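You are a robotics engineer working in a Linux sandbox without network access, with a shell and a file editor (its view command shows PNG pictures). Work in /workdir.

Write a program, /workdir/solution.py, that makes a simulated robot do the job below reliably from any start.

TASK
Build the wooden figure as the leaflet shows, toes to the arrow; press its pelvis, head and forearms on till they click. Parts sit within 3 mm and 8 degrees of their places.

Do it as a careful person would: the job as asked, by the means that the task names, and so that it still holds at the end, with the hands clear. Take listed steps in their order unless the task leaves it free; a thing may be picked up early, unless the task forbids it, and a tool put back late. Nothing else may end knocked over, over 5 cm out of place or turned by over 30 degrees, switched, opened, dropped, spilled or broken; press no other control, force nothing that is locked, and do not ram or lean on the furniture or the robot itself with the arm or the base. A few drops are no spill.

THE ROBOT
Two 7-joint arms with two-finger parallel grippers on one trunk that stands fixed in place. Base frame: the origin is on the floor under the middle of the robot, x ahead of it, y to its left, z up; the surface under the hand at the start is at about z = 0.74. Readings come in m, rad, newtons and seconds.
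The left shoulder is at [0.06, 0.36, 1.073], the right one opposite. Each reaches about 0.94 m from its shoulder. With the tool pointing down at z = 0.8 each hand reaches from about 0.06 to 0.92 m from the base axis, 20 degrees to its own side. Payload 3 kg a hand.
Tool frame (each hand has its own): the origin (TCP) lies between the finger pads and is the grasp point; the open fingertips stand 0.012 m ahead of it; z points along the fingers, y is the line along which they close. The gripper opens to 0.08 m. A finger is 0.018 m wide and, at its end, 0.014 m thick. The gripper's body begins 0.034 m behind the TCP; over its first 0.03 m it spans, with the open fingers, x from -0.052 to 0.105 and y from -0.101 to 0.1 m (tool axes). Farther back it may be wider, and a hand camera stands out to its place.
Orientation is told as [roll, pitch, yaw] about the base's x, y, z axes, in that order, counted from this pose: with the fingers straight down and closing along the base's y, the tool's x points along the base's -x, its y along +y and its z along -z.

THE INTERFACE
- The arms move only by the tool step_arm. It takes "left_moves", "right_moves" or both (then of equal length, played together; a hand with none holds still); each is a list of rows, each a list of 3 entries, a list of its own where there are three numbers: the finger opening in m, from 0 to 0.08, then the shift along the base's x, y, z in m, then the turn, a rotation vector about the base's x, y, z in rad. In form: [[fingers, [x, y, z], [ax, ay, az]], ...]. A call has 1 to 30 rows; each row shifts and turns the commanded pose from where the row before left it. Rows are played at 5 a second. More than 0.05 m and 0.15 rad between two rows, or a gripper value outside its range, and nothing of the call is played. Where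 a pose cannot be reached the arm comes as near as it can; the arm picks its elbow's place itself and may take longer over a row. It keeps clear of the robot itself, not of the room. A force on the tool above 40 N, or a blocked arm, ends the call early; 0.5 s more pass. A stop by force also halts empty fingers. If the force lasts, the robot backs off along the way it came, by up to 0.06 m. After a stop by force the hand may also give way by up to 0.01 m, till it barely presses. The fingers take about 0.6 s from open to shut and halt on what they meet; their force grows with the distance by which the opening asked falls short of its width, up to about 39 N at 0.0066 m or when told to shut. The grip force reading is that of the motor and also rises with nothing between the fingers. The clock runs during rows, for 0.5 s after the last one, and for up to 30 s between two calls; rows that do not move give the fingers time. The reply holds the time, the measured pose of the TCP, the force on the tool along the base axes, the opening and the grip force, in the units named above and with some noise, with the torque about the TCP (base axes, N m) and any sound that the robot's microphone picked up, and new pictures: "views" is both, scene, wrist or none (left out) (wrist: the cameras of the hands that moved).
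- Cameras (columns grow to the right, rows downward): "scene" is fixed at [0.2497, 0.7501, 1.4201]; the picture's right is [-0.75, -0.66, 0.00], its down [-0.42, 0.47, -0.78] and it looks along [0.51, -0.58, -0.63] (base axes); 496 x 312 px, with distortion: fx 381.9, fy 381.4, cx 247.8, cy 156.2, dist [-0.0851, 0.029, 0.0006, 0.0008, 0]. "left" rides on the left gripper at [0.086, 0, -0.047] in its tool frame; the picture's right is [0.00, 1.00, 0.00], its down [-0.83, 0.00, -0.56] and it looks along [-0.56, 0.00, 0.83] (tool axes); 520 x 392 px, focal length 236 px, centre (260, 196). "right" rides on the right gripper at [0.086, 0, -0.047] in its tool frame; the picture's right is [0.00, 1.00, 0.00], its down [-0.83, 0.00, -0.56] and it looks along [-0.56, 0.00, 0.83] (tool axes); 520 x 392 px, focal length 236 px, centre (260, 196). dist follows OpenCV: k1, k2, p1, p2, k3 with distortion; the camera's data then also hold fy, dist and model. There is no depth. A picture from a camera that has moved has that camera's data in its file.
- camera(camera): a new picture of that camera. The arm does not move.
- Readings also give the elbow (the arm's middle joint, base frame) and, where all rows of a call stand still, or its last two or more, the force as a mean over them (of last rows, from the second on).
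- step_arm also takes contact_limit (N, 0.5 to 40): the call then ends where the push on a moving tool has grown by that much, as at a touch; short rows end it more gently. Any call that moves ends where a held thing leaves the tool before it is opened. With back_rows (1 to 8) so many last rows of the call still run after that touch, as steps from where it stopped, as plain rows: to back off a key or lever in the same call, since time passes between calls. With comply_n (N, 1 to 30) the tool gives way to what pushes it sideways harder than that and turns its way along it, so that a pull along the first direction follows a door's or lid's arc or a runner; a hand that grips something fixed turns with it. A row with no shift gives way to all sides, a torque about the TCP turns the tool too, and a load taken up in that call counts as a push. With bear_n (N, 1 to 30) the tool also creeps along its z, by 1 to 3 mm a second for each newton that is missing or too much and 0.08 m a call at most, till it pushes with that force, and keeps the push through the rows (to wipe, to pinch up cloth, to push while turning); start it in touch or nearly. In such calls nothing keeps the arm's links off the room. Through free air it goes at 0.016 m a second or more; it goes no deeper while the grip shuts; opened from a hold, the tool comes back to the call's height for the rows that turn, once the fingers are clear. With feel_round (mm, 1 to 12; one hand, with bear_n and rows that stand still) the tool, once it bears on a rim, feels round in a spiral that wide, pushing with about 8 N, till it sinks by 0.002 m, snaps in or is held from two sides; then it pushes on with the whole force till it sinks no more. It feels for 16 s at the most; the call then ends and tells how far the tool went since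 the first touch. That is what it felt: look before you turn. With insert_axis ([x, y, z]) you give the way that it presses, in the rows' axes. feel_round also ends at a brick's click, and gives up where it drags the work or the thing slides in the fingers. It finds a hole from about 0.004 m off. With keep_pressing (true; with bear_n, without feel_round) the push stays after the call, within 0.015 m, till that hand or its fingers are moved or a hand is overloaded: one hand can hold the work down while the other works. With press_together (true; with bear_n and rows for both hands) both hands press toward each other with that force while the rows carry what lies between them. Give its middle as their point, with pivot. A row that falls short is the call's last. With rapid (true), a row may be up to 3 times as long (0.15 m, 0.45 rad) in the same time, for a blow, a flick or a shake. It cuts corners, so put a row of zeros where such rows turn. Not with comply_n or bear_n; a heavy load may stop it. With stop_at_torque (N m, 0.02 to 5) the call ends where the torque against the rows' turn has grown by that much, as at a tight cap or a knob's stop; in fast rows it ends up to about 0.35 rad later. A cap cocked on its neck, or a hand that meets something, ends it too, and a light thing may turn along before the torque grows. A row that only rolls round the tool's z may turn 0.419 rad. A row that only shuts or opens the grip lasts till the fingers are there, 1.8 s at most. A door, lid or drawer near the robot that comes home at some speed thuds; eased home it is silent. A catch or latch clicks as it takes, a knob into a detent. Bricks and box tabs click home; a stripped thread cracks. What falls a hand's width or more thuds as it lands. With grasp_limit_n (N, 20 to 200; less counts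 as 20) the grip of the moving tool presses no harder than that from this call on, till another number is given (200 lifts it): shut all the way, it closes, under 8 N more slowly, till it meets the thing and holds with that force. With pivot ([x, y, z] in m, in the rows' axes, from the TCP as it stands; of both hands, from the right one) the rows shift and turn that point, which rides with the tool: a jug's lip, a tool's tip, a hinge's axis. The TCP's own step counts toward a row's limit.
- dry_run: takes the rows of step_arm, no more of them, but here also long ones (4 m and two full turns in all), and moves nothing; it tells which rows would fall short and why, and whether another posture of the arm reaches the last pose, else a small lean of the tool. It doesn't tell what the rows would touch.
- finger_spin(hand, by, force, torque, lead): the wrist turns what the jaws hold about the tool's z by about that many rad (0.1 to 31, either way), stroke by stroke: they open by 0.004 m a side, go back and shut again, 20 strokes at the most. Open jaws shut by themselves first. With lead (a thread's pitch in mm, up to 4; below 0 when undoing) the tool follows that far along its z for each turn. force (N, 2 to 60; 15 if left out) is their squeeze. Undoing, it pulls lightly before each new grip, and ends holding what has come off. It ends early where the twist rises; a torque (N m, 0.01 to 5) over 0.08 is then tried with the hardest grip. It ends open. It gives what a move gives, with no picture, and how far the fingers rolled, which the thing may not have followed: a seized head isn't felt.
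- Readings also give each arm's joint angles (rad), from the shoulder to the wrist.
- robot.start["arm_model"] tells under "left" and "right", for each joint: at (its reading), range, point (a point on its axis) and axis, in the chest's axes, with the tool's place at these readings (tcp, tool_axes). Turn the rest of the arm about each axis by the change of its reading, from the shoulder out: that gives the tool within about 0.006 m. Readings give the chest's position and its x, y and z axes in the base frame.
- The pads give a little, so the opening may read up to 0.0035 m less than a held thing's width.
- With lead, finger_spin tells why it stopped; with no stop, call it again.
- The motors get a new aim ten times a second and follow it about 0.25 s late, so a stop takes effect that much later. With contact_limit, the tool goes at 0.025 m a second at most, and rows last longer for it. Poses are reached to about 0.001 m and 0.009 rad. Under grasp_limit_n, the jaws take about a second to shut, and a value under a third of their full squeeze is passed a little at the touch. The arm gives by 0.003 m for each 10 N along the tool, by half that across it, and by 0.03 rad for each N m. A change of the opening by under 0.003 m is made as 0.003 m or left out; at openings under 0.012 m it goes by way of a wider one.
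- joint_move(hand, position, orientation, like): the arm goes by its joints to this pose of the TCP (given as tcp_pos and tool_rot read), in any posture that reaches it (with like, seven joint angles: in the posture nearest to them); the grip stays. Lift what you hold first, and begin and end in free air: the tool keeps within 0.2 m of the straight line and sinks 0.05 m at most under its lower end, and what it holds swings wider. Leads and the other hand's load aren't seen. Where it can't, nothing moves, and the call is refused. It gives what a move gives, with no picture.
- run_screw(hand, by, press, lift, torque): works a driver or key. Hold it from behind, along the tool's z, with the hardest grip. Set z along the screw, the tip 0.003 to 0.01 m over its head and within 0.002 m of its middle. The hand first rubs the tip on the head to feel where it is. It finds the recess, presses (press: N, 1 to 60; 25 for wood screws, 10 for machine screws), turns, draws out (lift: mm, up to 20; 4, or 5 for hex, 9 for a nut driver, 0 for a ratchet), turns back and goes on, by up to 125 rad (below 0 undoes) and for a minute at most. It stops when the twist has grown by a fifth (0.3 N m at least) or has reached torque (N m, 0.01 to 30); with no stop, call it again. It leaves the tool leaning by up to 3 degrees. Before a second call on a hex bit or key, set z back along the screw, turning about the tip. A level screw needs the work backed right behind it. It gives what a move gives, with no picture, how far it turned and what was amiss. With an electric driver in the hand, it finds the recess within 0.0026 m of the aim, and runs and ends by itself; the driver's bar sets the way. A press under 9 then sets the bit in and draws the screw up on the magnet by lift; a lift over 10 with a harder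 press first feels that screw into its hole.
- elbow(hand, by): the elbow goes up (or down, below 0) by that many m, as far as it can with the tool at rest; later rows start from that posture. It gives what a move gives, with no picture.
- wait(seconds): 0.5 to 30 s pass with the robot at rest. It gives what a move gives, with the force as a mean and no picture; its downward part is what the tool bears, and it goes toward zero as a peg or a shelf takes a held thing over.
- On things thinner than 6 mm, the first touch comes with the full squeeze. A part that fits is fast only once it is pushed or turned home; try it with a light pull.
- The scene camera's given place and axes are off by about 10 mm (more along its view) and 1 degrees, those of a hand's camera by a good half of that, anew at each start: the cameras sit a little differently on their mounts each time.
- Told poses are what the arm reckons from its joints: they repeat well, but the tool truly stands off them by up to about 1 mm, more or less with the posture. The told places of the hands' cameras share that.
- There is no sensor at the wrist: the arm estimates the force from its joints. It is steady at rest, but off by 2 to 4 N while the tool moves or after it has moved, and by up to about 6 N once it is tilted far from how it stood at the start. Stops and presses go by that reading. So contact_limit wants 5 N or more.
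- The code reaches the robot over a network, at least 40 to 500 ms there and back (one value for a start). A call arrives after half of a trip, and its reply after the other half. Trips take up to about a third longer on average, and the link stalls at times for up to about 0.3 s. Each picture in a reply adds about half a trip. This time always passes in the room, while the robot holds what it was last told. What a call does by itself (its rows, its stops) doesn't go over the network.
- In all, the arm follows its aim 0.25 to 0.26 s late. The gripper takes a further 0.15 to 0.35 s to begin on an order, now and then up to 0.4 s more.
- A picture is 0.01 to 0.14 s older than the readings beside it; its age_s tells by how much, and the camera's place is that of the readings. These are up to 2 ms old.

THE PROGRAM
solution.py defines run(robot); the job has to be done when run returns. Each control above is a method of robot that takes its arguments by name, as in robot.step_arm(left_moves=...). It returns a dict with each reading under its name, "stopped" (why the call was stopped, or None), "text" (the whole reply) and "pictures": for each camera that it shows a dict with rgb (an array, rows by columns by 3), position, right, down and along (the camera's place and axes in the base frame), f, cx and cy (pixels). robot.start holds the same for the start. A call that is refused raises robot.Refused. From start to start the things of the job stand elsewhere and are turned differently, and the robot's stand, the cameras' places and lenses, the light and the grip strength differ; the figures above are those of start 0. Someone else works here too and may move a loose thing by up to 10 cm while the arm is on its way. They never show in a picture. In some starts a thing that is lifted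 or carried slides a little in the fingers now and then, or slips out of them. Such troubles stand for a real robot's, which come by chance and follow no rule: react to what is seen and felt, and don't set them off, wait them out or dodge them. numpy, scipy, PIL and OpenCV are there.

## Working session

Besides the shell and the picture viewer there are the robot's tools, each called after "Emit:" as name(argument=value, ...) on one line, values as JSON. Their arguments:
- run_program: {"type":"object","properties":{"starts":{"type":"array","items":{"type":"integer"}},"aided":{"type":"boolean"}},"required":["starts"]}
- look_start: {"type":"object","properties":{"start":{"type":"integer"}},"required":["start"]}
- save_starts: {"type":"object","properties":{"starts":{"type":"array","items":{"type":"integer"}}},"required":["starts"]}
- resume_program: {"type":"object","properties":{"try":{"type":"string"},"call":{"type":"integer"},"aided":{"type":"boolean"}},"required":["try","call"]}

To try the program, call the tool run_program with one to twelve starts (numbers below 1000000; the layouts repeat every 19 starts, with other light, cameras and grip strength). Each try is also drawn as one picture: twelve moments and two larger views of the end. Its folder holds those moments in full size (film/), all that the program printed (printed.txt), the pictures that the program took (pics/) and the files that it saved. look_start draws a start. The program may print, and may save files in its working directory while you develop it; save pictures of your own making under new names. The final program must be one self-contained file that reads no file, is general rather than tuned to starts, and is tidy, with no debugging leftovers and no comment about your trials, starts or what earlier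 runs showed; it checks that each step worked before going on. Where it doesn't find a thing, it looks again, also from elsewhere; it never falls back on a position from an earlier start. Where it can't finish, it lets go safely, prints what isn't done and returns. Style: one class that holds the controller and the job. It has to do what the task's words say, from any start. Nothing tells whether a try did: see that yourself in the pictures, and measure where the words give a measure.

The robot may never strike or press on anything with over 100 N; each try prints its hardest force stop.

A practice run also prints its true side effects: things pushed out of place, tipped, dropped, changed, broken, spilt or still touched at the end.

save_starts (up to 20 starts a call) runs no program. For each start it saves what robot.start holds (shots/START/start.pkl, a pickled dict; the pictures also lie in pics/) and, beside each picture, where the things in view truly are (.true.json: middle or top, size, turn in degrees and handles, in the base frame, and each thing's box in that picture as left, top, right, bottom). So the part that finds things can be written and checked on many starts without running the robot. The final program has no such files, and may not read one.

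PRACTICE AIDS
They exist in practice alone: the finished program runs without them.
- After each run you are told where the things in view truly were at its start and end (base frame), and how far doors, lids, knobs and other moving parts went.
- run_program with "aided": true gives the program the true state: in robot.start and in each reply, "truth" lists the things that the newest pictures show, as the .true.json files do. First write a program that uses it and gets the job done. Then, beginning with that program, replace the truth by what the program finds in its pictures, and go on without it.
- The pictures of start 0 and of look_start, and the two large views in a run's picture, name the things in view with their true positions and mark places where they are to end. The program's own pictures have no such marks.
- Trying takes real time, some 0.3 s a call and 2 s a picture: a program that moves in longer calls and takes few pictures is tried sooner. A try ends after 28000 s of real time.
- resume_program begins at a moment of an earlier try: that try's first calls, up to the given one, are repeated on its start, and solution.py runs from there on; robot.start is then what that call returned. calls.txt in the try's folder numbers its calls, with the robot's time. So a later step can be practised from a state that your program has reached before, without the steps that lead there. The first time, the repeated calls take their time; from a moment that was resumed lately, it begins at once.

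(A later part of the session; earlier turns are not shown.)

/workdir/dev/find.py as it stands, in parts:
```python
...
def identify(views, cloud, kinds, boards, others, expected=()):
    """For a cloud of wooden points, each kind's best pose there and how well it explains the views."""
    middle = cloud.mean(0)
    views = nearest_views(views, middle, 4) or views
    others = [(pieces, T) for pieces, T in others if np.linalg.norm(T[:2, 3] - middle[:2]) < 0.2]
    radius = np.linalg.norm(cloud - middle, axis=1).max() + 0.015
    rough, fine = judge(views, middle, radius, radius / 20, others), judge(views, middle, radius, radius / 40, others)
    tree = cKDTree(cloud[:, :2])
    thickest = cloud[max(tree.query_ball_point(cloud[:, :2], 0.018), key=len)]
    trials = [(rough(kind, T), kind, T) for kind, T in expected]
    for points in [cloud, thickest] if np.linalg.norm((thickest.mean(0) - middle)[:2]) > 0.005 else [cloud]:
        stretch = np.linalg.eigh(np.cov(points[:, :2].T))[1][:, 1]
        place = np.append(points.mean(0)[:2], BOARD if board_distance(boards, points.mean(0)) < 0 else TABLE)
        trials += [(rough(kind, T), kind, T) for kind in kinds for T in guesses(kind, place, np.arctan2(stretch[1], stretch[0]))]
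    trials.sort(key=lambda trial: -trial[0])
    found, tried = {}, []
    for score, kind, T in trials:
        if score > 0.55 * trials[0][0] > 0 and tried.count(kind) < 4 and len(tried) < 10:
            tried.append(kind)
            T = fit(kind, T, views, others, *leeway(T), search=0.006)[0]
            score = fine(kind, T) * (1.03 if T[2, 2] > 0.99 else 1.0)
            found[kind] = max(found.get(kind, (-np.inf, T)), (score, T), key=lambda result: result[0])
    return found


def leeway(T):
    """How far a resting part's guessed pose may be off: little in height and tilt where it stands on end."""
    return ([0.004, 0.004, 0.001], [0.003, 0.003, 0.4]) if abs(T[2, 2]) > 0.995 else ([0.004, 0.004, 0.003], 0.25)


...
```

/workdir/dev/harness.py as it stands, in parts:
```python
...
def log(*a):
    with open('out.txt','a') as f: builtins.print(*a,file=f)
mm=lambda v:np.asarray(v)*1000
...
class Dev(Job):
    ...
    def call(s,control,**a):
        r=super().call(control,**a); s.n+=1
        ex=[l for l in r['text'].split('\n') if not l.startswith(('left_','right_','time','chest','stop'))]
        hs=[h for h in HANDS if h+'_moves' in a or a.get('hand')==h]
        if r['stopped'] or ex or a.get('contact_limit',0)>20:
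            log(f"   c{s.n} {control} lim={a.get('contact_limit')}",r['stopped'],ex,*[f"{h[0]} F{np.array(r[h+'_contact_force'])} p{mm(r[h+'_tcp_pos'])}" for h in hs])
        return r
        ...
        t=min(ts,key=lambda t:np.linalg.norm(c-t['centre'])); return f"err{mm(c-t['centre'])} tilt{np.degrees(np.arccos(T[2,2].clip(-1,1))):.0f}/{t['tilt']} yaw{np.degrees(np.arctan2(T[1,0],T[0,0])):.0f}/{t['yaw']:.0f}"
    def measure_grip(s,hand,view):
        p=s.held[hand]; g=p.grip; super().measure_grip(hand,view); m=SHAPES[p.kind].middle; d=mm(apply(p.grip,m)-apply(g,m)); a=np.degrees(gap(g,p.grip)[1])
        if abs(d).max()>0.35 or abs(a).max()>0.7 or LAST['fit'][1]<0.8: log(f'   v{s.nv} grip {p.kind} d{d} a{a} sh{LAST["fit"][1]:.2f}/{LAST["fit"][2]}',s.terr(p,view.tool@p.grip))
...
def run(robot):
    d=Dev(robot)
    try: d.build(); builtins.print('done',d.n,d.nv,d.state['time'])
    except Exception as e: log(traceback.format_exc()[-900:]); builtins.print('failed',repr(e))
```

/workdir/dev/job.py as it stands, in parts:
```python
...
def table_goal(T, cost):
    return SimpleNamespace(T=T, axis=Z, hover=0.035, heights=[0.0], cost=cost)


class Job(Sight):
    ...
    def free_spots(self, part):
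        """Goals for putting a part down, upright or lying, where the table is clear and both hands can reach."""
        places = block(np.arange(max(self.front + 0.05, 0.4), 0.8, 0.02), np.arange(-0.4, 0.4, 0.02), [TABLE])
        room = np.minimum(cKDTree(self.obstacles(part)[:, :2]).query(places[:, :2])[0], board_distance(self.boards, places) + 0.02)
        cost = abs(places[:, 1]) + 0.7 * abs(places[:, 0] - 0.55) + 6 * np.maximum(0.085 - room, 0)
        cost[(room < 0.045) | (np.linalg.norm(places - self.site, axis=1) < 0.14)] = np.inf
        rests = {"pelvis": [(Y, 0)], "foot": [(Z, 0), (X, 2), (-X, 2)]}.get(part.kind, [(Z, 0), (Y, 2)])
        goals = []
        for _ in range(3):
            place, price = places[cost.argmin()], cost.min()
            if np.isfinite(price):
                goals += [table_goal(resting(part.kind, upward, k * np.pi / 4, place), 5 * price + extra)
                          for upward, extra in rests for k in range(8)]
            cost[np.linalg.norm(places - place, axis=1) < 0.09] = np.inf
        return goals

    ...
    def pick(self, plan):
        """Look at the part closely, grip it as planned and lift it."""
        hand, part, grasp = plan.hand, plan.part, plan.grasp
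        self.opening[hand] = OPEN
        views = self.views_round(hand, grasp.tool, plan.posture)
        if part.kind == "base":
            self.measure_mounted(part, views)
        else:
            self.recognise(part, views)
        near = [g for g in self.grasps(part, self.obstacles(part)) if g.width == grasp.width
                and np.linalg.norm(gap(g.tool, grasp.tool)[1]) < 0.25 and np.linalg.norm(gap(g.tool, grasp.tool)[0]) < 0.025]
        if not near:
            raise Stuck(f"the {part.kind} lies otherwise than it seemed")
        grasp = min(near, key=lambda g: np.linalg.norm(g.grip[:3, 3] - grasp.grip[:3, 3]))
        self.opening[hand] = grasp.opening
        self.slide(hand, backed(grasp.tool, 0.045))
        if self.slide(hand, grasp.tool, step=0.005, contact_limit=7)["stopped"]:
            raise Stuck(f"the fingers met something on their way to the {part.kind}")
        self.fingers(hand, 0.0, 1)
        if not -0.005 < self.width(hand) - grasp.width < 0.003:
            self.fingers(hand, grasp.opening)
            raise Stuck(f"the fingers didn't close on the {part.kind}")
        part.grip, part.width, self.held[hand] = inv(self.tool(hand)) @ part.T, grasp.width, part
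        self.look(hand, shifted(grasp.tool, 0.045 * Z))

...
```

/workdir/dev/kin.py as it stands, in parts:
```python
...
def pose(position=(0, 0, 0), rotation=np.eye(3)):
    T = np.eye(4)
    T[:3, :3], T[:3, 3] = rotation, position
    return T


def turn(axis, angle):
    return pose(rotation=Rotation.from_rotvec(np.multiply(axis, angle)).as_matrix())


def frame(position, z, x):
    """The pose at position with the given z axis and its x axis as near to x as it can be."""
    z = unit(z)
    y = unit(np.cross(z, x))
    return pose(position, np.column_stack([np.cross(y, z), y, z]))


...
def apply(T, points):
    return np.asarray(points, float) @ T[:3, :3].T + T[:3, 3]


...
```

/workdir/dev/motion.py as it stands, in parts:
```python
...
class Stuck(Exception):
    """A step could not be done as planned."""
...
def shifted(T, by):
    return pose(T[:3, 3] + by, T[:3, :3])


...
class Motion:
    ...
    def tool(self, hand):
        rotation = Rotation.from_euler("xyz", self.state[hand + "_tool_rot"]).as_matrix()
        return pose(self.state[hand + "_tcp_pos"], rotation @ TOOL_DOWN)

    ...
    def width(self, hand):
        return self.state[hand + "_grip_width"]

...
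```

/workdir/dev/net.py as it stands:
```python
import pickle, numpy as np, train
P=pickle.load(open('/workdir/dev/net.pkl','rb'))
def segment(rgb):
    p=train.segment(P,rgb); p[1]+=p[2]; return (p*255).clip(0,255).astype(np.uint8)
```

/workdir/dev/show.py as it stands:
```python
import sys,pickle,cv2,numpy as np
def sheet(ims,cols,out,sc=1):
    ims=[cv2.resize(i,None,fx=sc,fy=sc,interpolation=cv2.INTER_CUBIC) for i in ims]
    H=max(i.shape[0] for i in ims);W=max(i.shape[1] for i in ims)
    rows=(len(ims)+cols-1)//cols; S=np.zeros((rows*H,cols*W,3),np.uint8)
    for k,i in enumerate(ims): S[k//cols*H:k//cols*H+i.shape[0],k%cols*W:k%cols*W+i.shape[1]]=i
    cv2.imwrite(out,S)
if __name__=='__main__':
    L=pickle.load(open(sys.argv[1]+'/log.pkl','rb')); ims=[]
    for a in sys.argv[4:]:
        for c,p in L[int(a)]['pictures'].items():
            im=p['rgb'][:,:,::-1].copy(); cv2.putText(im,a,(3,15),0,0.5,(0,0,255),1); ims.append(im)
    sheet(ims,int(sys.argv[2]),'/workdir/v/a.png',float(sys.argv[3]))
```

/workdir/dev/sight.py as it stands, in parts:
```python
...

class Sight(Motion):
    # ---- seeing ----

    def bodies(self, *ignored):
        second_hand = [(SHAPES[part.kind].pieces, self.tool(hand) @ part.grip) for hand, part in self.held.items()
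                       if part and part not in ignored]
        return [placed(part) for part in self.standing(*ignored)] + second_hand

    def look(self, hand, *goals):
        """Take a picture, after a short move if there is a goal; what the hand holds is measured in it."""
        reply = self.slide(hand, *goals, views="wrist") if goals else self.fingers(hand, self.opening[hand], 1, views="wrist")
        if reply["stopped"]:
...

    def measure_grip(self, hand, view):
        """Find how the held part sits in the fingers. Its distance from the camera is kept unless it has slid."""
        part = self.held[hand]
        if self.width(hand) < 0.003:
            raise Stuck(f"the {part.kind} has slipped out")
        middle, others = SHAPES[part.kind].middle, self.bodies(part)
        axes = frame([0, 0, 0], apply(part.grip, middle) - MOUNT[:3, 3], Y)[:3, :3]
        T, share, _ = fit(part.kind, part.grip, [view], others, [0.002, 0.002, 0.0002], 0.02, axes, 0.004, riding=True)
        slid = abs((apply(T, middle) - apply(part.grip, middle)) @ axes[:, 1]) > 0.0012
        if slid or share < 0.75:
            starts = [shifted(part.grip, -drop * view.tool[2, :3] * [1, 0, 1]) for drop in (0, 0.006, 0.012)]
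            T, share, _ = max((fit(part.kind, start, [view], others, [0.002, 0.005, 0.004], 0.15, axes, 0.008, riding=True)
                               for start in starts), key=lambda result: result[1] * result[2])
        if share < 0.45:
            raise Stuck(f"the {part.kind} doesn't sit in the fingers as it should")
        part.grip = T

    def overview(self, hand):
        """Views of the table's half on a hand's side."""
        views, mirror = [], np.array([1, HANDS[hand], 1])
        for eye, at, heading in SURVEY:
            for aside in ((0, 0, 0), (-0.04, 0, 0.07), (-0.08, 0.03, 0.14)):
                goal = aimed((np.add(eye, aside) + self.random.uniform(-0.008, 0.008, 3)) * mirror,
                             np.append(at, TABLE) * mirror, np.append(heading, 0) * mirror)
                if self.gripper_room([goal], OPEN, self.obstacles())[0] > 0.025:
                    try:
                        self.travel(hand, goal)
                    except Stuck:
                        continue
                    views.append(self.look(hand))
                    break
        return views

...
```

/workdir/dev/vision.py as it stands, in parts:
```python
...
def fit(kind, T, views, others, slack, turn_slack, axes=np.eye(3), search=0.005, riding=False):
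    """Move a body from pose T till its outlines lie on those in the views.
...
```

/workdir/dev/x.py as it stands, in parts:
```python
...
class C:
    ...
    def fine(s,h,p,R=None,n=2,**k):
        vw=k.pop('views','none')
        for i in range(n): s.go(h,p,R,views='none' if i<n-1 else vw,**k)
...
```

View /workdir/v/a.png

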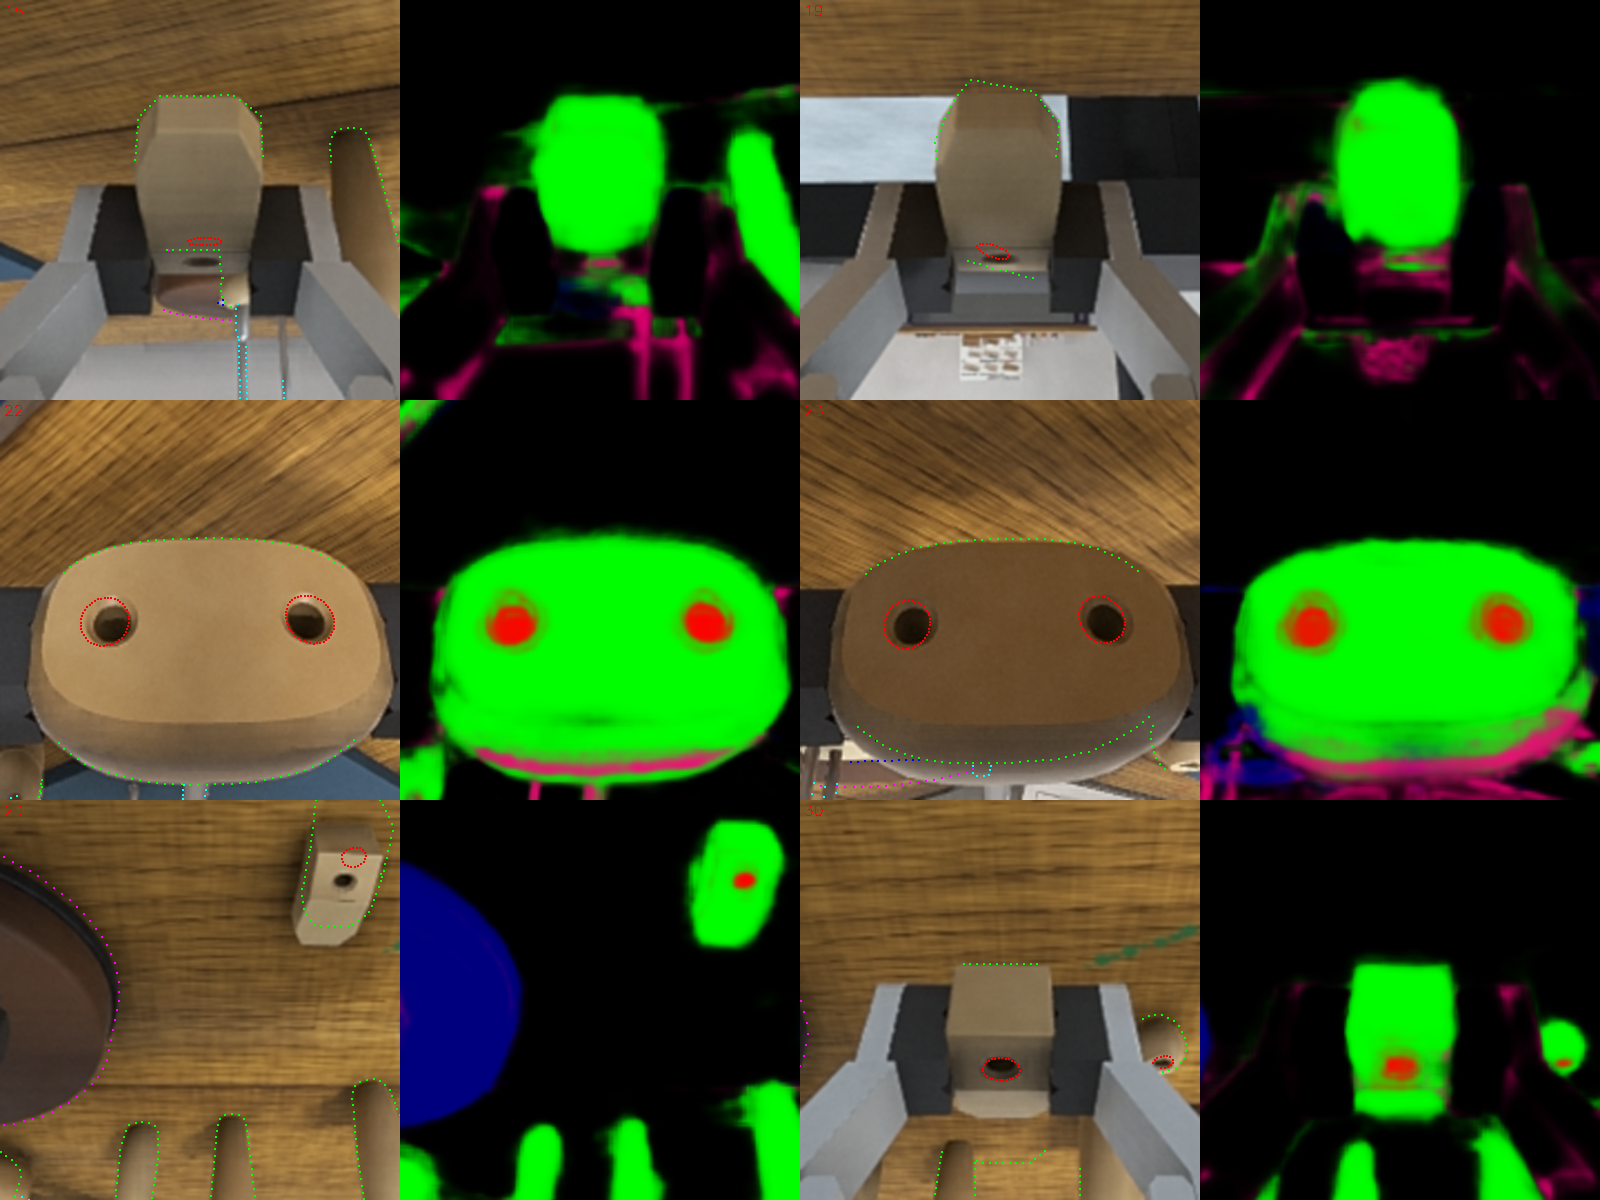

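```bash
cd /workdir; export OPENBLAS_NUM_THREADS=1; python3 - <<'E'
import re
def sub(f,a,b):
    s=open(f).read(); assert s.count(a)==1,(f,a,s.count(a)); open(f,'w').write(s.replace(a,b))
sub('dev/harness.py',"if not l.startswith(('left_','right_','time','chest','stop'))]","if not l.startswith(('left_','right_','time','chest','stop')) and 'joints allow' not in l]")
s=open('dev/sight.py').read()
a=s.index('    def measure_grip'); b=s.index('    def overview')
s=s[:a]+'''    def measure_grip(self, hand, view):
        """Find how the held part sits in the fingers: about as before, unless it clearly has slid or pivoted."""
        part = self.held[hand]
        if self.width(hand) < 0.003:
            raise Stuck(f"the {part.kind} has slipped out")
        middle, others = SHAPES[part.kind].middle, self.bodies(part)
        axes = frame([0, 0, 0], apply(part.grip, middle) - MOUNT[:3, 3], Y)[:3, :3]
        T, share, count = fit(part.kind, part.grip, [view], others, [0.001, 0.001, 0.0002], 0.008, axes, 0.003, riding=True)
        if share < self.doubt:
            starts = [shifted(turn(Y, pivot) @ part.grip, -drop * view.tool[2, :3] * [1, 0, 1])
                      for drop in (0, 0.005, 0.011) for pivot in (0, 0.25, -0.25)]
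            slid = max((fit(part.kind, start, [view], others, [0.001, 0.004, 0.002], [0.1, 0.015, 0.015], axes, 0.005, riding=True)
                        for start in starts), key=lambda result: result[1] ** 2 * result[2])
            if slid[1] > share + 0.12:
                T, share, count = slid
        if share < self.least:
            raise Stuck(f"the {part.kind} doesn't sit in the fingers as it should")
        part.grip = T

'''+s[b:]
s=s.replace("class Sight(Motion):\n","class Sight(Motion):\n    doubt, least = 0.45, 0.2\n\n")
open('dev/sight.py','w').write(s)
sub('dev/find.py','''        if score > 0.55 * trials[0][0] > 0 and tried.count(kind) < 4 and len(tried) < 10:
            tried.append(kind)
            T = fit(kind, T, views, others, *leeway(T), search=0.006)[0]
            score = fine(kind, T) * (1.03 if T[2, 2] > 0.99 else 1.0)
''','''        way = (kind, round(T[2, 2]))
        if score > 0.55 * trials[0][0] > 0 and tried.count(way) < 2 and len(tried) < 12:
            tried.append(way)
            T, share, _ = fit(kind, T, views, others, *leeway(T), search=0.006)
            if 0.95 < abs(T[2, 2]) < 0.9999:
                T = frame(T[:3, 3], Z * T[2, 2], T[:3, 0])
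                T, share, _ = fit(kind, T, views, others, *leeway(T), search=0.003)
            score = fine(kind, T) * (0.75 + 0.25 * share) * (1.03 if T[2, 2] > 0.99 else 1.0)
''')
sub('dev/job.py','''        part.grip, part.width, self.held[hand] = inv(self.tool(hand)) @ part.T, grasp.width, part
''','''        reached = gap(np.eye(4), inv(self.tool(hand)) @ grasp.tool)[0]
        part.grip, part.width, self.held[hand] = shifted(grasp.grip, reached * [1, 0, 1]), grasp.width, part
''')
sub('dev/job.py','''            cost[np.linalg.norm(places - place, axis=1) < 0.09] = np.inf
''','''            if np.isfinite(price) and part in self.held.values():
                depth = max(apply(part.grip, SHAPES[part.kind].skin)[:, 2].max(), 0.014)
                goals += [table_goal(frame(place + depth * Z, -Z, turn(Z, k * np.pi / 2)[:3, 0]) @ part.grip, 5 * price + 6) for k in range(4)]
            cost[np.linalg.norm(places - place, axis=1) < 0.09] = np.inf
''')
E
tail -2 /tmp/tr1.txt; cat solution.py
```

```text
14000 0.1566 833
14500 0.1531 864
import sys
sys.path.insert(0,'/workdir/dev')
from harness import run
```

Emit:
run_program(starts=[49], aided=true)

```text
start 49: the program ran to its end; ended at 327 s after 167 calls; force stops 0; side effects: none; picture: runs/012_start49/film.png
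truly, at the start (base frame, m): figure base middle [0.672, -0.025, 0.832], turned 104.0 degrees; figure foot middle [0.523, 0.238, 0.747], turned 148.0 degrees; figure shin middle [0.666, 0.444, 0.769], turned 161.0 degrees; knee ball middle [0.76, 0.119, 0.747], turned 38.0 degrees; figure thigh middle [0.606, 0.376, 0.769], turned -17.0 degrees; figure foot middle [0.8, 0.033, 0.747], turned 75.0 degrees; figure shin middle [0.589, 0.206, 0.769], turned -43.0 degrees; knee ball middle [0.554, 0.166, 0.747], turned 175.0 degrees; figure thigh middle [0.64, 0.171, 0.769], turned 154.0 degrees; waist ball middle [0.891, -0.34, 0.748], turned -111.0 degrees; figure chest middle [0.929, -0.125, 0.77], turned -163.0 degrees; figure neck middle [0.797, -0.424, 0.746], turned -125.0 degrees; upper arm middle [0.851, -0.039, 0.77], turned -153.0 degrees; upper arm middle [0.619, -0.16, 0.778], turned 6.0 degrees; figure pelvis middle [0.686, -0.479, 0.75], turned -74.0 degrees; figure head middle [0.541, -0.314, 0.753], turned 131.0 degrees
truly, at the end (base frame, m): figure base middle [0.604, 0.001, 0.832], turned -90.0 degrees; figure foot middle [0.594, -0.02, 0.769], turned -56.0 degrees; figure shin middle [0.666, 0.444, 0.769], turned 161.0 degrees; knee ball middle [0.76, 0.119, 0.747], turned 38.0 degrees; figure thigh middle [0.606, 0.376, 0.769], turned -17.0 degrees; figure foot middle [0.8, 0.033, 0.747], turned 75.0 degrees; figure shin middle [0.589, 0.206, 0.769], turned -43.0 degrees; knee ball middle [0.554, 0.166, 0.747], turned 175.0 degrees; figure thigh middle [0.64, 0.171, 0.769], turned 154.0 degrees; waist ball middle [0.891, -0.34, 0.748], turned -111.0 degrees; figure chest middle [0.929, -0.125, 0.77], turned -163.0 degrees; figure neck middle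 [0.797, -0.424, 0.746], turned -125.0 degrees; upper arm middle [0.851, -0.039, 0.77], turned -153.0 degrees; upper arm middle [0.619, -0.16, 0.778], turned 6.0 degrees; figure pelvis middle [0.686, -0.479, 0.75], turned -74.0 degrees; figure head middle [0.541, -0.314, 0.753], turned 131.0 degrees
failed Stuck("a foot can't be reached")
```

```bash
cd /workdir; cut -c1-220 runs/012_start49/out.txt | head -60
```

```text
v16 stock missing [] lying ['pelvis', 'head']
scene [0.49, 1.22, -0.58] 2 [ 5.3  2.6 -0.2 -7.9  5.2 -0.4] [-4.5  3.4 -1.4  1.  -7.6 -0.5]
c34 t60/32 pick base right at[672.7 -24.5 740.1] tilt0 open16 cost0.2
   v17 carrier base d[ 0.  -0.6  0.6] a[0.  0.1 0.2] sh0.95/706 err[ 0.7 -0.1  0.7] tilt0/0 yaw104/104
   v19 grip base d[0.6 0.  0.3] a[-0.   0.  -0.2] sh0.95/437 err[ 0.7 -0.3  0.2] tilt0/0 yaw-90/-90
   put base at[604.6   0.5 740. ] z1.00
c47 t100/43 pick foot left at[516.2 227.9 740.3] tilt18 open16 cost1.3
   v21 see foot d[-0.5 -0.  -0.4] sh0.96/189 err[-0.4  0.3  0.3] tilt0/0 yaw147/148
   v22 grip foot d[ 0.2 -0.1  0.5] a[-0.1 -0.1  0.1] sh1.00/100 err[-0.3 -0.3 -1.1] tilt0/0 yaw147/146
   v23 grip foot d[-0.2  0.5  0. ] a[ 0.  -0.1 -0.1] sh0.82/99 err[ 0.1  0.5 -0.6] tilt0/1 yaw-30/-30
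   v24 carrier base d[-0.3  0.4  0.2] a[-0.1  0.1  0. ] sh0.98/435 err[0.3 0.1 0.2] tilt0/0 yaw-90/-90
   v25 grip foot d[0.  0.2 0.2] a[-0.2 -0.1  0.1] sh0.56/100 err[-0.1  0.5 -1.5] tilt0/1 yaw-30/-30
   v25 carrier base d[-0.3 -0.1  0.2] a[-0.1  0.1 -0.1] sh0.98/654 err[0.2 0.1 0.4] tilt0/0 yaw-90/-90
   v26 grip foot d[ 1.8 -1.3 11.2] a[ 0.   3.3 -0.4] sh0.24/110 err[ -2.   -4.3 -11.1] tilt4/0 yaw-30/-31
   v26 c63 over seat [  5.2  -2.3 121.2] pin162 F[-0.4 -1.   0.5]
   v27 grip foot d[-7.3  0.6 -7.8] a[ 1.  -4.2 -0.4] sh0.90/92 err[ 3.   3.8 -5.9] tilt4/4 yaw-29/-31
   c67 step_arm lim=9 stopped in row 3 (left hand): the force on the tool changed by as much as was asked; the commanded pose now lies on the row's line, as far along as the tool got [] l F[-1.8 -1.2  0.6] p[604.4 -16.1 
   v28 grip foot d[ 0.1 -0.1  0.2] a[-0.1 -0.   0. ] sh0.59/94 err[ 2.6  3.4 -5.8] tilt0/1 yaw-30/-31
   v28 c68 over seat [  2.3   0.5 155.2] pin162 F[-1.7 -1.1  0.5]
   v29 grip foot d[-0.  -0.3 -0. ] a[-0. -0.  0.] sh0.63/93 err[ 2.9  3.7 -6.6] tilt0/1 yaw-30/-32
   c72 step_arm lim=9 stopped in row 3 (left hand): the force on the tool changed by as much as was asked; the commanded pose now lies on the row's line, as far along as the tool got [] l F[-0.5  0.   1.2] p[603.9 -13.1 
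   v30 grip foot d[-0.1  0.1 -0.1] a[-0.1 -0.   0.1] sh0.57/93 err[ 2.3  3.5 -5.8] tilt0/1 yaw-30/-31
   v30 c73 over seat [ -0.9   0.2 155.3] pin162 F[-0.4  0.   1.3]
   v31 grip foot d[-0.  -0.2 -0. ] a[ 0.   0.  -0.1] sh0.63/93 err[ 3.   3.6 -5.6] tilt0/1 yaw-30/-32
   c77 step_arm lim=9 stopped in row 3 (left hand): the force on the tool changed by as much as was asked; the commanded pose now lies on the row's line, as far along as the tool got [] l F[ 0.5  1.1 -0.3] p[604.7 -13.5 
   v32 grip foot d[-0.1  0.3 -0. ] a[-0.1 -0.   0.1] sh0.58/93 err[ 3.2  4.  -5.8] tilt0/1 yaw-30/-31
   v32 c78 over seat [ -0.4   1.2 155.2] pin162 F[ 0.3  1.1 -0.5]
   v33 grip foot d[-0.   0.4 -0. ] a[ 0.  0. -0.] sh0.61/93 err[ 2.8  4.  -6.2] tilt0/1 yaw-30/-32
   c82 step_arm lim=9 stopped in row 2 (left hand): the force on the tool changed by as much as was asked; the commanded pose now lies on the row's line, as far along as the tool got [] l F[-0.2  0.5  1.1] p[602.6 -14.2 
   v34 grip foot d[ 0.  -0.5  0.1] a[-0. -0. -0.] sh0.55/93 err[ 3.2  3.3 -5.8] tilt0/1 yaw-30/-31
   v34 c83 over seat [  0.3  -0.8 155.2] pin162 F[-0.2  0.6  1.2]
   v35 grip foot d[ 0.1 -0.3  0.1] a[ 0.   0.1 -0.1] sh0.65/93 err[ 2.4  3.9 -6.2] tilt0/1 yaw-30/-31
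   c87 step_arm lim=9 stopped in row 3 (left hand): the force on the tool changed by as much as was asked; the commanded pose now lies on the row's line, as far along as the tool got [] l F[ 0.4 -0.3  0.3] p[605.2 -15.6 
   v36 grip foot d[-0.1  0.4 -0.1] a[-0.1  0.   0.1] sh0.59/93 err[ 2.6  3.9 -5.8] tilt0/1 yaw-31/-32
   v36 c88 over seat [  1.7   1.6 155.2] pin162 F[ 0.1 -0.4  0.2]
   v37 grip foot d[ 0.   0.1 -0. ] a[ 0.   0.1 -0. ] sh0.62/93 err[ 2.2  3.6 -6.6] tilt0/1 yaw-30/-31
   c92 step_arm lim=9 stopped in row 3 (left hand): the force on the tool changed by as much as was asked; the commanded pose now lies on the row's line, as far along as the tool got [] l F[-2.2  0.1 -0.2] p[602.5 -13.4 
   v38 grip foot d[ 0.2 -0.2  0.3] a[-0. -0. -0.] sh0.56/94 err[ 2.9  3.  -5.9] tilt0/1 yaw-30/-31
   v38 c93 over seat [ -0.4  -1.2 155.1] pin162 F[-2.2  0.1 -0.2]
   v39 grip foot d[ 0.  -0.1 -0. ] a[ 0.  0. -0.] sh0.64/94 err[ 2.3  3.  -6.4] tilt0/1 yaw-30/-31
   c97 step_arm lim=9 stopped in row 2 (left hand): the force on the tool changed by as much as was asked; the commanded pose now lies on the row's line, as far along as the tool got [] l F[ 0.4 -0.6  0.1] p[602.4 -15.2 
   v40 grip foot d[0.1 0.  0.1] a[-0.1 -0.  -0. ] sh0.60/94 err[ 2.8  4.  -6.1] tilt0/1 yaw-30/-32
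   v40 c98 over seat [  1.7  -1.2 154.9] pin162 F[ 0.3 -0.6  0.1]
   v41 grip foot d[-0.2 -0.2 -0.3] a[ 0.   0.1 -0.1] sh0.62/93 err[ 3.3  3.9 -6.1] tilt1/1 yaw-30/-31
   c102 step_arm lim=9 stopped in row 2 (left hand): the force on the tool changed by as much as was asked; the commanded pose now lies on the row's line, as far along as the tool got [] l F[-0.4 -1.   0.1] p[605.  -12.7
   v42 grip foot d[-0.1  0.4 -0.1] a[-0.1  0.   0. ] sh0.57/93 err[ 2.5  4.2 -6.4] tilt0/1 yaw-30/-31
   v42 c103 over seat [ -1.6   1.5 154.6] pin162 F[-0.5 -1.1  0. ]
   v43 grip foot d[ 0.2 -0.   0.2] a[-0.  0. -0.] sh0.62/93 err[ 2.3  3.8 -6.2] tilt1/1 yaw-30/-31
!! STUCK the foot doesn't go on its pin @ thread
   v44 grip foot d[ 0.  -0.9 -0.1] a[ 0.1  0.  -0.1] sh0.99/93 err[-4.1 -2.  -5.8] tilt0/0 yaw135/134
   put foot at[ 536.9 -146.8  740. ] z1.00
c112 t218/95 pick foot left at[ 536.9 -146.8  740. ] tilt0 open16 cost0.9
   v46 see foot d[ 4.6  2.3 -0.3] sh0.97/198 err[-0.7  0.4  0.2] tilt0/0 yaw137/137
   v47 grip foot d[-0.2 -0.4 -0.1] a[ 0.   0.1 -0.1] sh0.97/88 err[-0.5 -0.5 -0.5] tilt0/0 yaw137/137
   v48 grip foot d[-0.1  0.6  0.1] a[-0.   0.1 -0.2] sh0.94/89 err[ 0.7  0.4 -0.4] tilt1/0 yaw-45/-46
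   v49 carrier base d[-0.4 -0.3  0.1] a[-0.1  0.1 -0.4] sh0.98/578 err[-0.1 -0.1  0.6] tilt0/0 yaw-90/-90
   v50 carrier base d[-0. -0. -0.] a[0.  0.1 0.1] sh0.98/939 err[-0.1 -0.1  0.5] tilt0/0 yaw-90/-90
   v51 grip foot d[-3.8 -0.9  8. ] a[-0.1 14.7 -0.4] sh0.28/110 err[ 3.6  3.1 -7.2] tilt15/0 yaw-45/-45
   v51 c128 over seat [ -1.2   1.6 112.7] pin162 F[2.1 1.1 1.5]
   v53 carrier base d[ 0.2  0.3 -1.7] a[-0.  -0.2  0.2] sh0.93/751 err[-0.2  0.2 -1.2] tilt0/0 yaw-90/-90
```

```bash
cd /workdir; export OPENBLAS_NUM_THREADS=1; tail -n +61 runs/012_start49/out.txt | cut -c1-160 | head -8; python3 dev/vw.py 012 '[22,24,25,26,27,28,50,51]' 75 m
```

```text
   v53 foot angle 48.1 sh0.00 err[ 0.4 -0.3 -0.6] tilt0/0 yaw-42/-47
   c140 step_arm lim=5 stopped in row 7 (left hand): the force on the tool changed by as much as was asked; the commanded pose now lies on the row's line, as fa
   v55 carrier base d[ 0.  -0.1  0.1] a[ 0.1 -0.1 -0. ] sh0.93/766 err[-0.3  0.  -1.1] tilt0/0 yaw-90/-90
   v55 foot angle -112.5 sh0.00 err[14.5 18.4 -0.5] tilt0/0 yaw157/-56
!! STUCK a foot can't be reached @ square
   v57 carrier base d[ 0.3  0.1 -0.3] a[-0.   0.   0.1] sh0.90/766 err[-0.   0.2 -1.3] tilt0/0 yaw-90/-90
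   v57 foot angle -119.4 sh0.00 err[16.1 17.9 -0.8] tilt0/0 yaw151/-56
!! STUCK a foot can't be reached @ square
```

View /workdir/v/a.png

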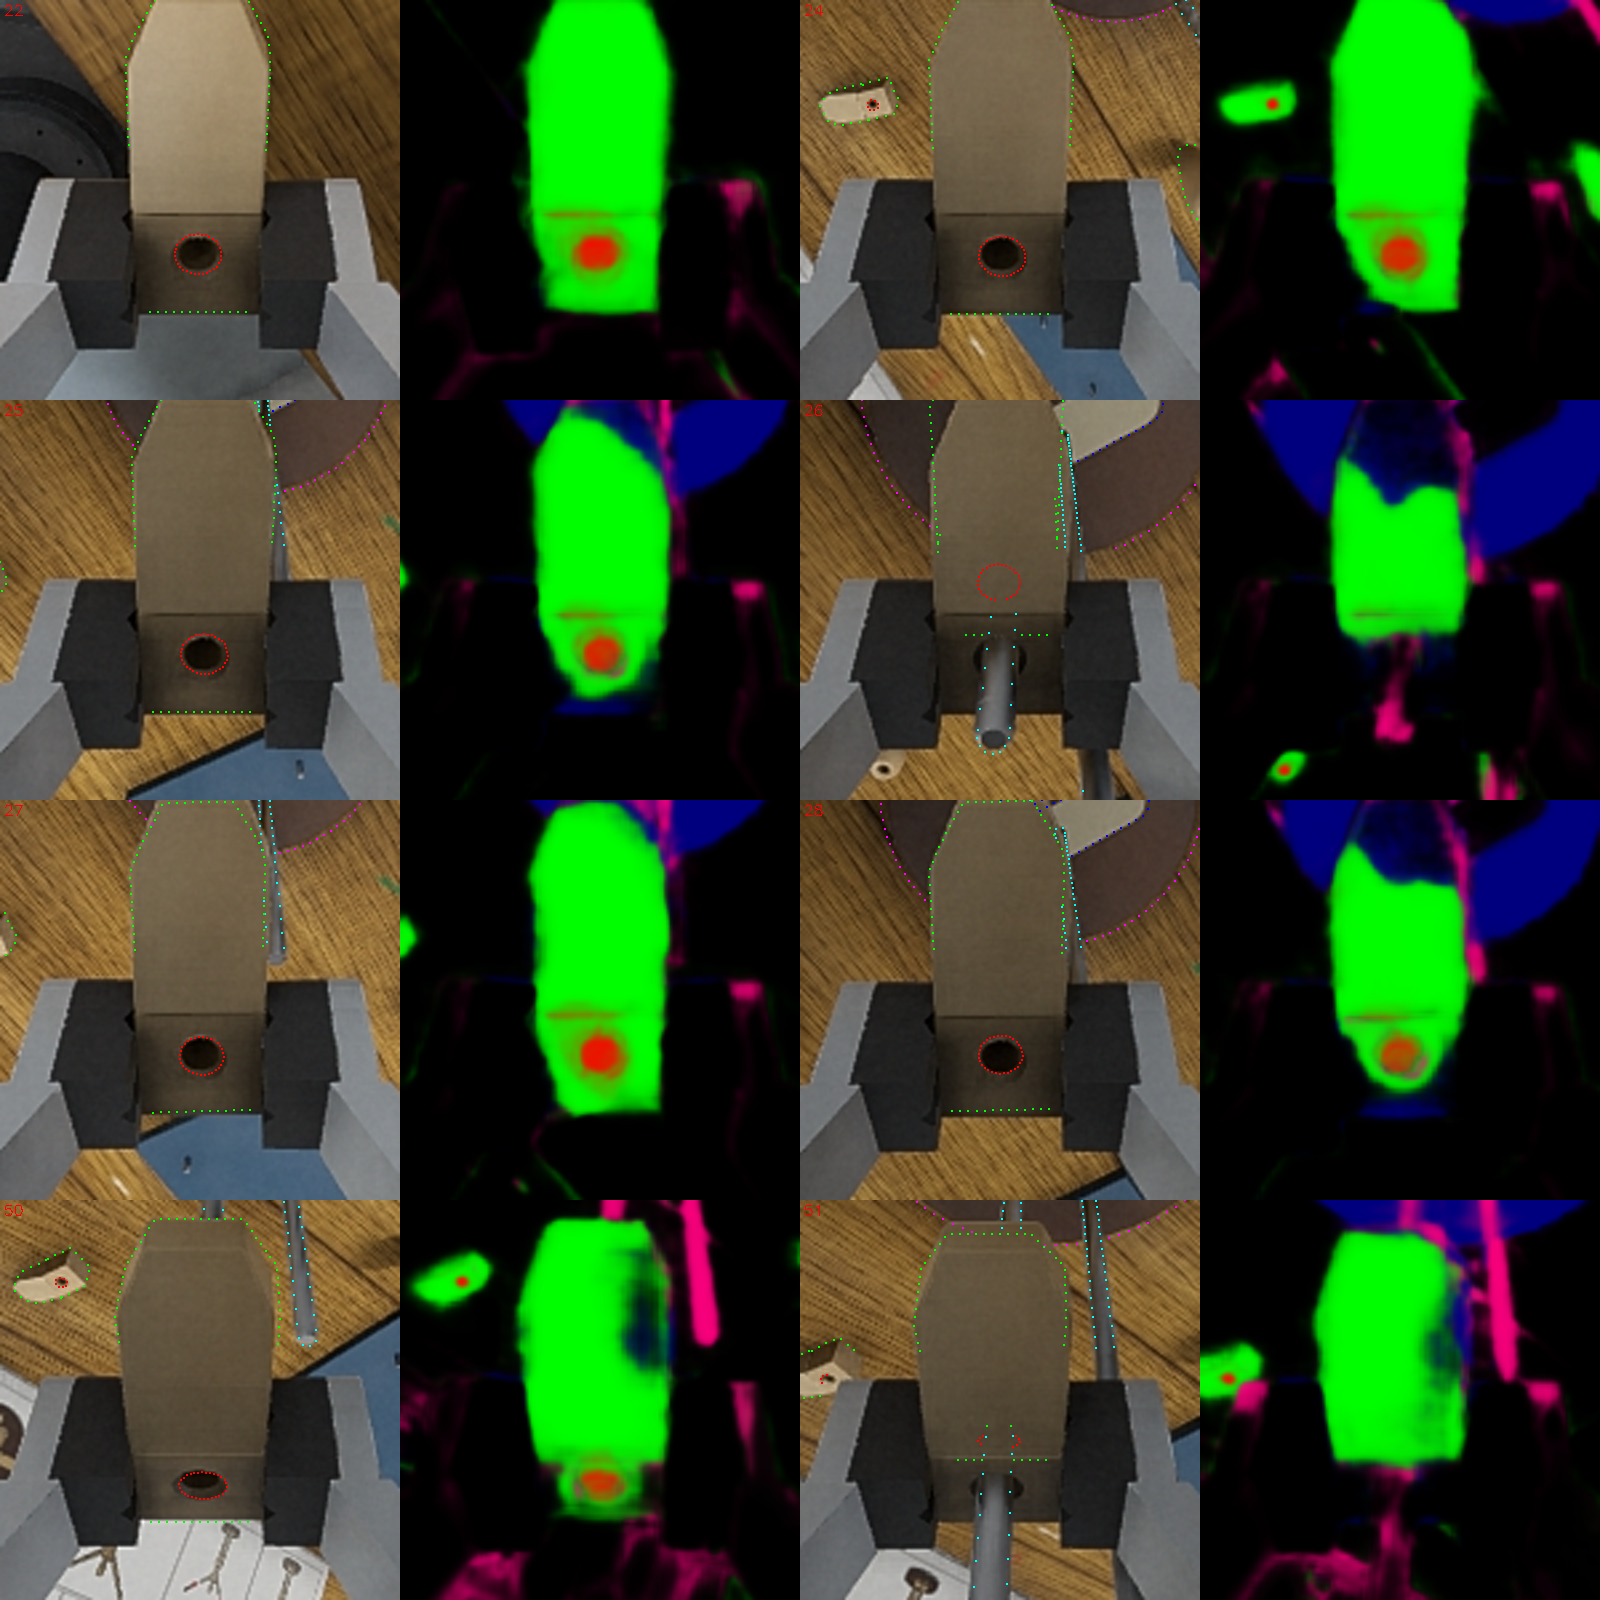

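```bash
cd /workdir; export OPENBLAS_NUM_THREADS=1; cat >> dev/harness.py <<'E'
class Boot(Dev):
    """data collection: trusts priors and truth where the net is not trained yet"""
    doubt=least=-1
    def measure_grip(s,hand,view):
        p=s.held[hand]; g=p.grip; super().measure_grip(hand,view)
        if LAST['fit'][1]<0.85: p.grip=g
    def measure_mounted(s,p,views):
        try: super().measure_mounted(p,views)
        except Stuck:
            s.figure_in_doubt=False
            if p.kind=='base' and sum(q.mounted for q in s.parts)<2: raise
    def foot_angle(s,foot,seat):
        super().foot_angle(foot,seat); home=seat.carrier.T@seat.at; best=None
        for t in s.state['truth']:
            if t['name']=='figure foot':
                T=pose(home[:3,3])@turn(Z,np.radians(t['yaw'])); e=np.linalg.norm(apply(T,[0,-0.0125,0.0075])-t['centre'])
                if best is None or e<best[0]: best=(e,T)
        foot.T=best[1]; a=gap(home,foot.T)[1][2]; log(f'      true {np.degrees(a):.1f} e{mm(best[0]):.1f}'); return a
def boot(robot):
    global Dev
    Dev=Boot; run(robot)
E
sed -i 's/from harness import run/from harness import boot as run/' solution.py
```

```text
(no output)
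```

Emit:
run_program(starts=[50], aided=true)

```text
start 50: the program ran to its end; ended at 1345 s after 581 calls; force stops 0; side effects: none; picture: runs/013_start50/film.png
truly, at the start (base frame, m): figure base middle [0.719, 0.022, 0.832], turned 176.0 degrees; figure foot middle [0.643, 0.231, 0.747], turned 7.0 degrees; figure shin middle [0.845, 0.032, 0.769], turned -146.0 degrees; knee ball middle [0.723, 0.131, 0.747], turned 161.0 degrees; figure thigh middle [0.639, 0.166, 0.769], turned 137.0 degrees; figure foot middle [0.773, 0.436, 0.747], turned 20.0 degrees; figure shin middle [0.533, 0.235, 0.769], turned 154.0 degrees; knee ball middle [0.598, 0.301, 0.747], turned -24.0 degrees; figure thigh middle [0.61, 0.063, 0.769], turned 98.0 degrees; waist ball middle [0.665, -0.423, 0.748], turned -64.0 degrees; figure chest middle [0.861, -0.041, 0.77], turned 12.0 degrees; figure neck middle [0.568, -0.019, 0.746], turned 50.0 degrees; upper arm middle [0.747, -0.242, 0.778], turned 153.0 degrees; upper arm middle [0.864, -0.15, 0.77], turned 46.0 degrees; figure pelvis middle [0.784, -0.461, 0.75], turned 112.0 degrees; figure head middle [0.62, -0.12, 0.753], turned 157.0 degrees
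truly, at the end (base frame, m): figure base middle [0.681, 0.0, 0.832], turned -92.0 degrees; figure foot middle [0.669, 0.014, 0.769], turned -93.0 degrees; figure shin middle [0.682, 0.013, 0.806], turned 163.0 degrees; knee ball middle [0.682, 0.013, 0.842], turned 78.0 degrees; figure thigh middle [0.681, -0.014, 0.878], turned 128.0 degrees; figure foot middle [0.668, -0.014, 0.769], turned -92.0 degrees; figure shin middle [0.681, -0.014, 0.806], turned 170.0 degrees; knee ball middle [0.681, -0.014, 0.842], turned 75.0 degrees; figure thigh middle [0.682, 0.013, 0.878], turned 97.0 degrees; waist ball middle [0.665, -0.423, 0.748], turned -64.0 degrees; figure chest middle [0.861, -0.041, 0.77], turned 12.0 degrees; figure neck middle [0.568, -0.019, 0.746], turned 50.0 degrees; upper arm middle [0.747, -0.242, 0.778], turned 153.0 degrees; upper arm middle [0.864, -0.15, 0.77], turned 46.0 degrees; figure pelvis middle [0.784, -0.461, 0.75], turned 112.0 degrees; figure head middle [0.62, -0.12, 0.753], turned 157.0 degrees
failed Stuck('no pelvis can be taken')
```

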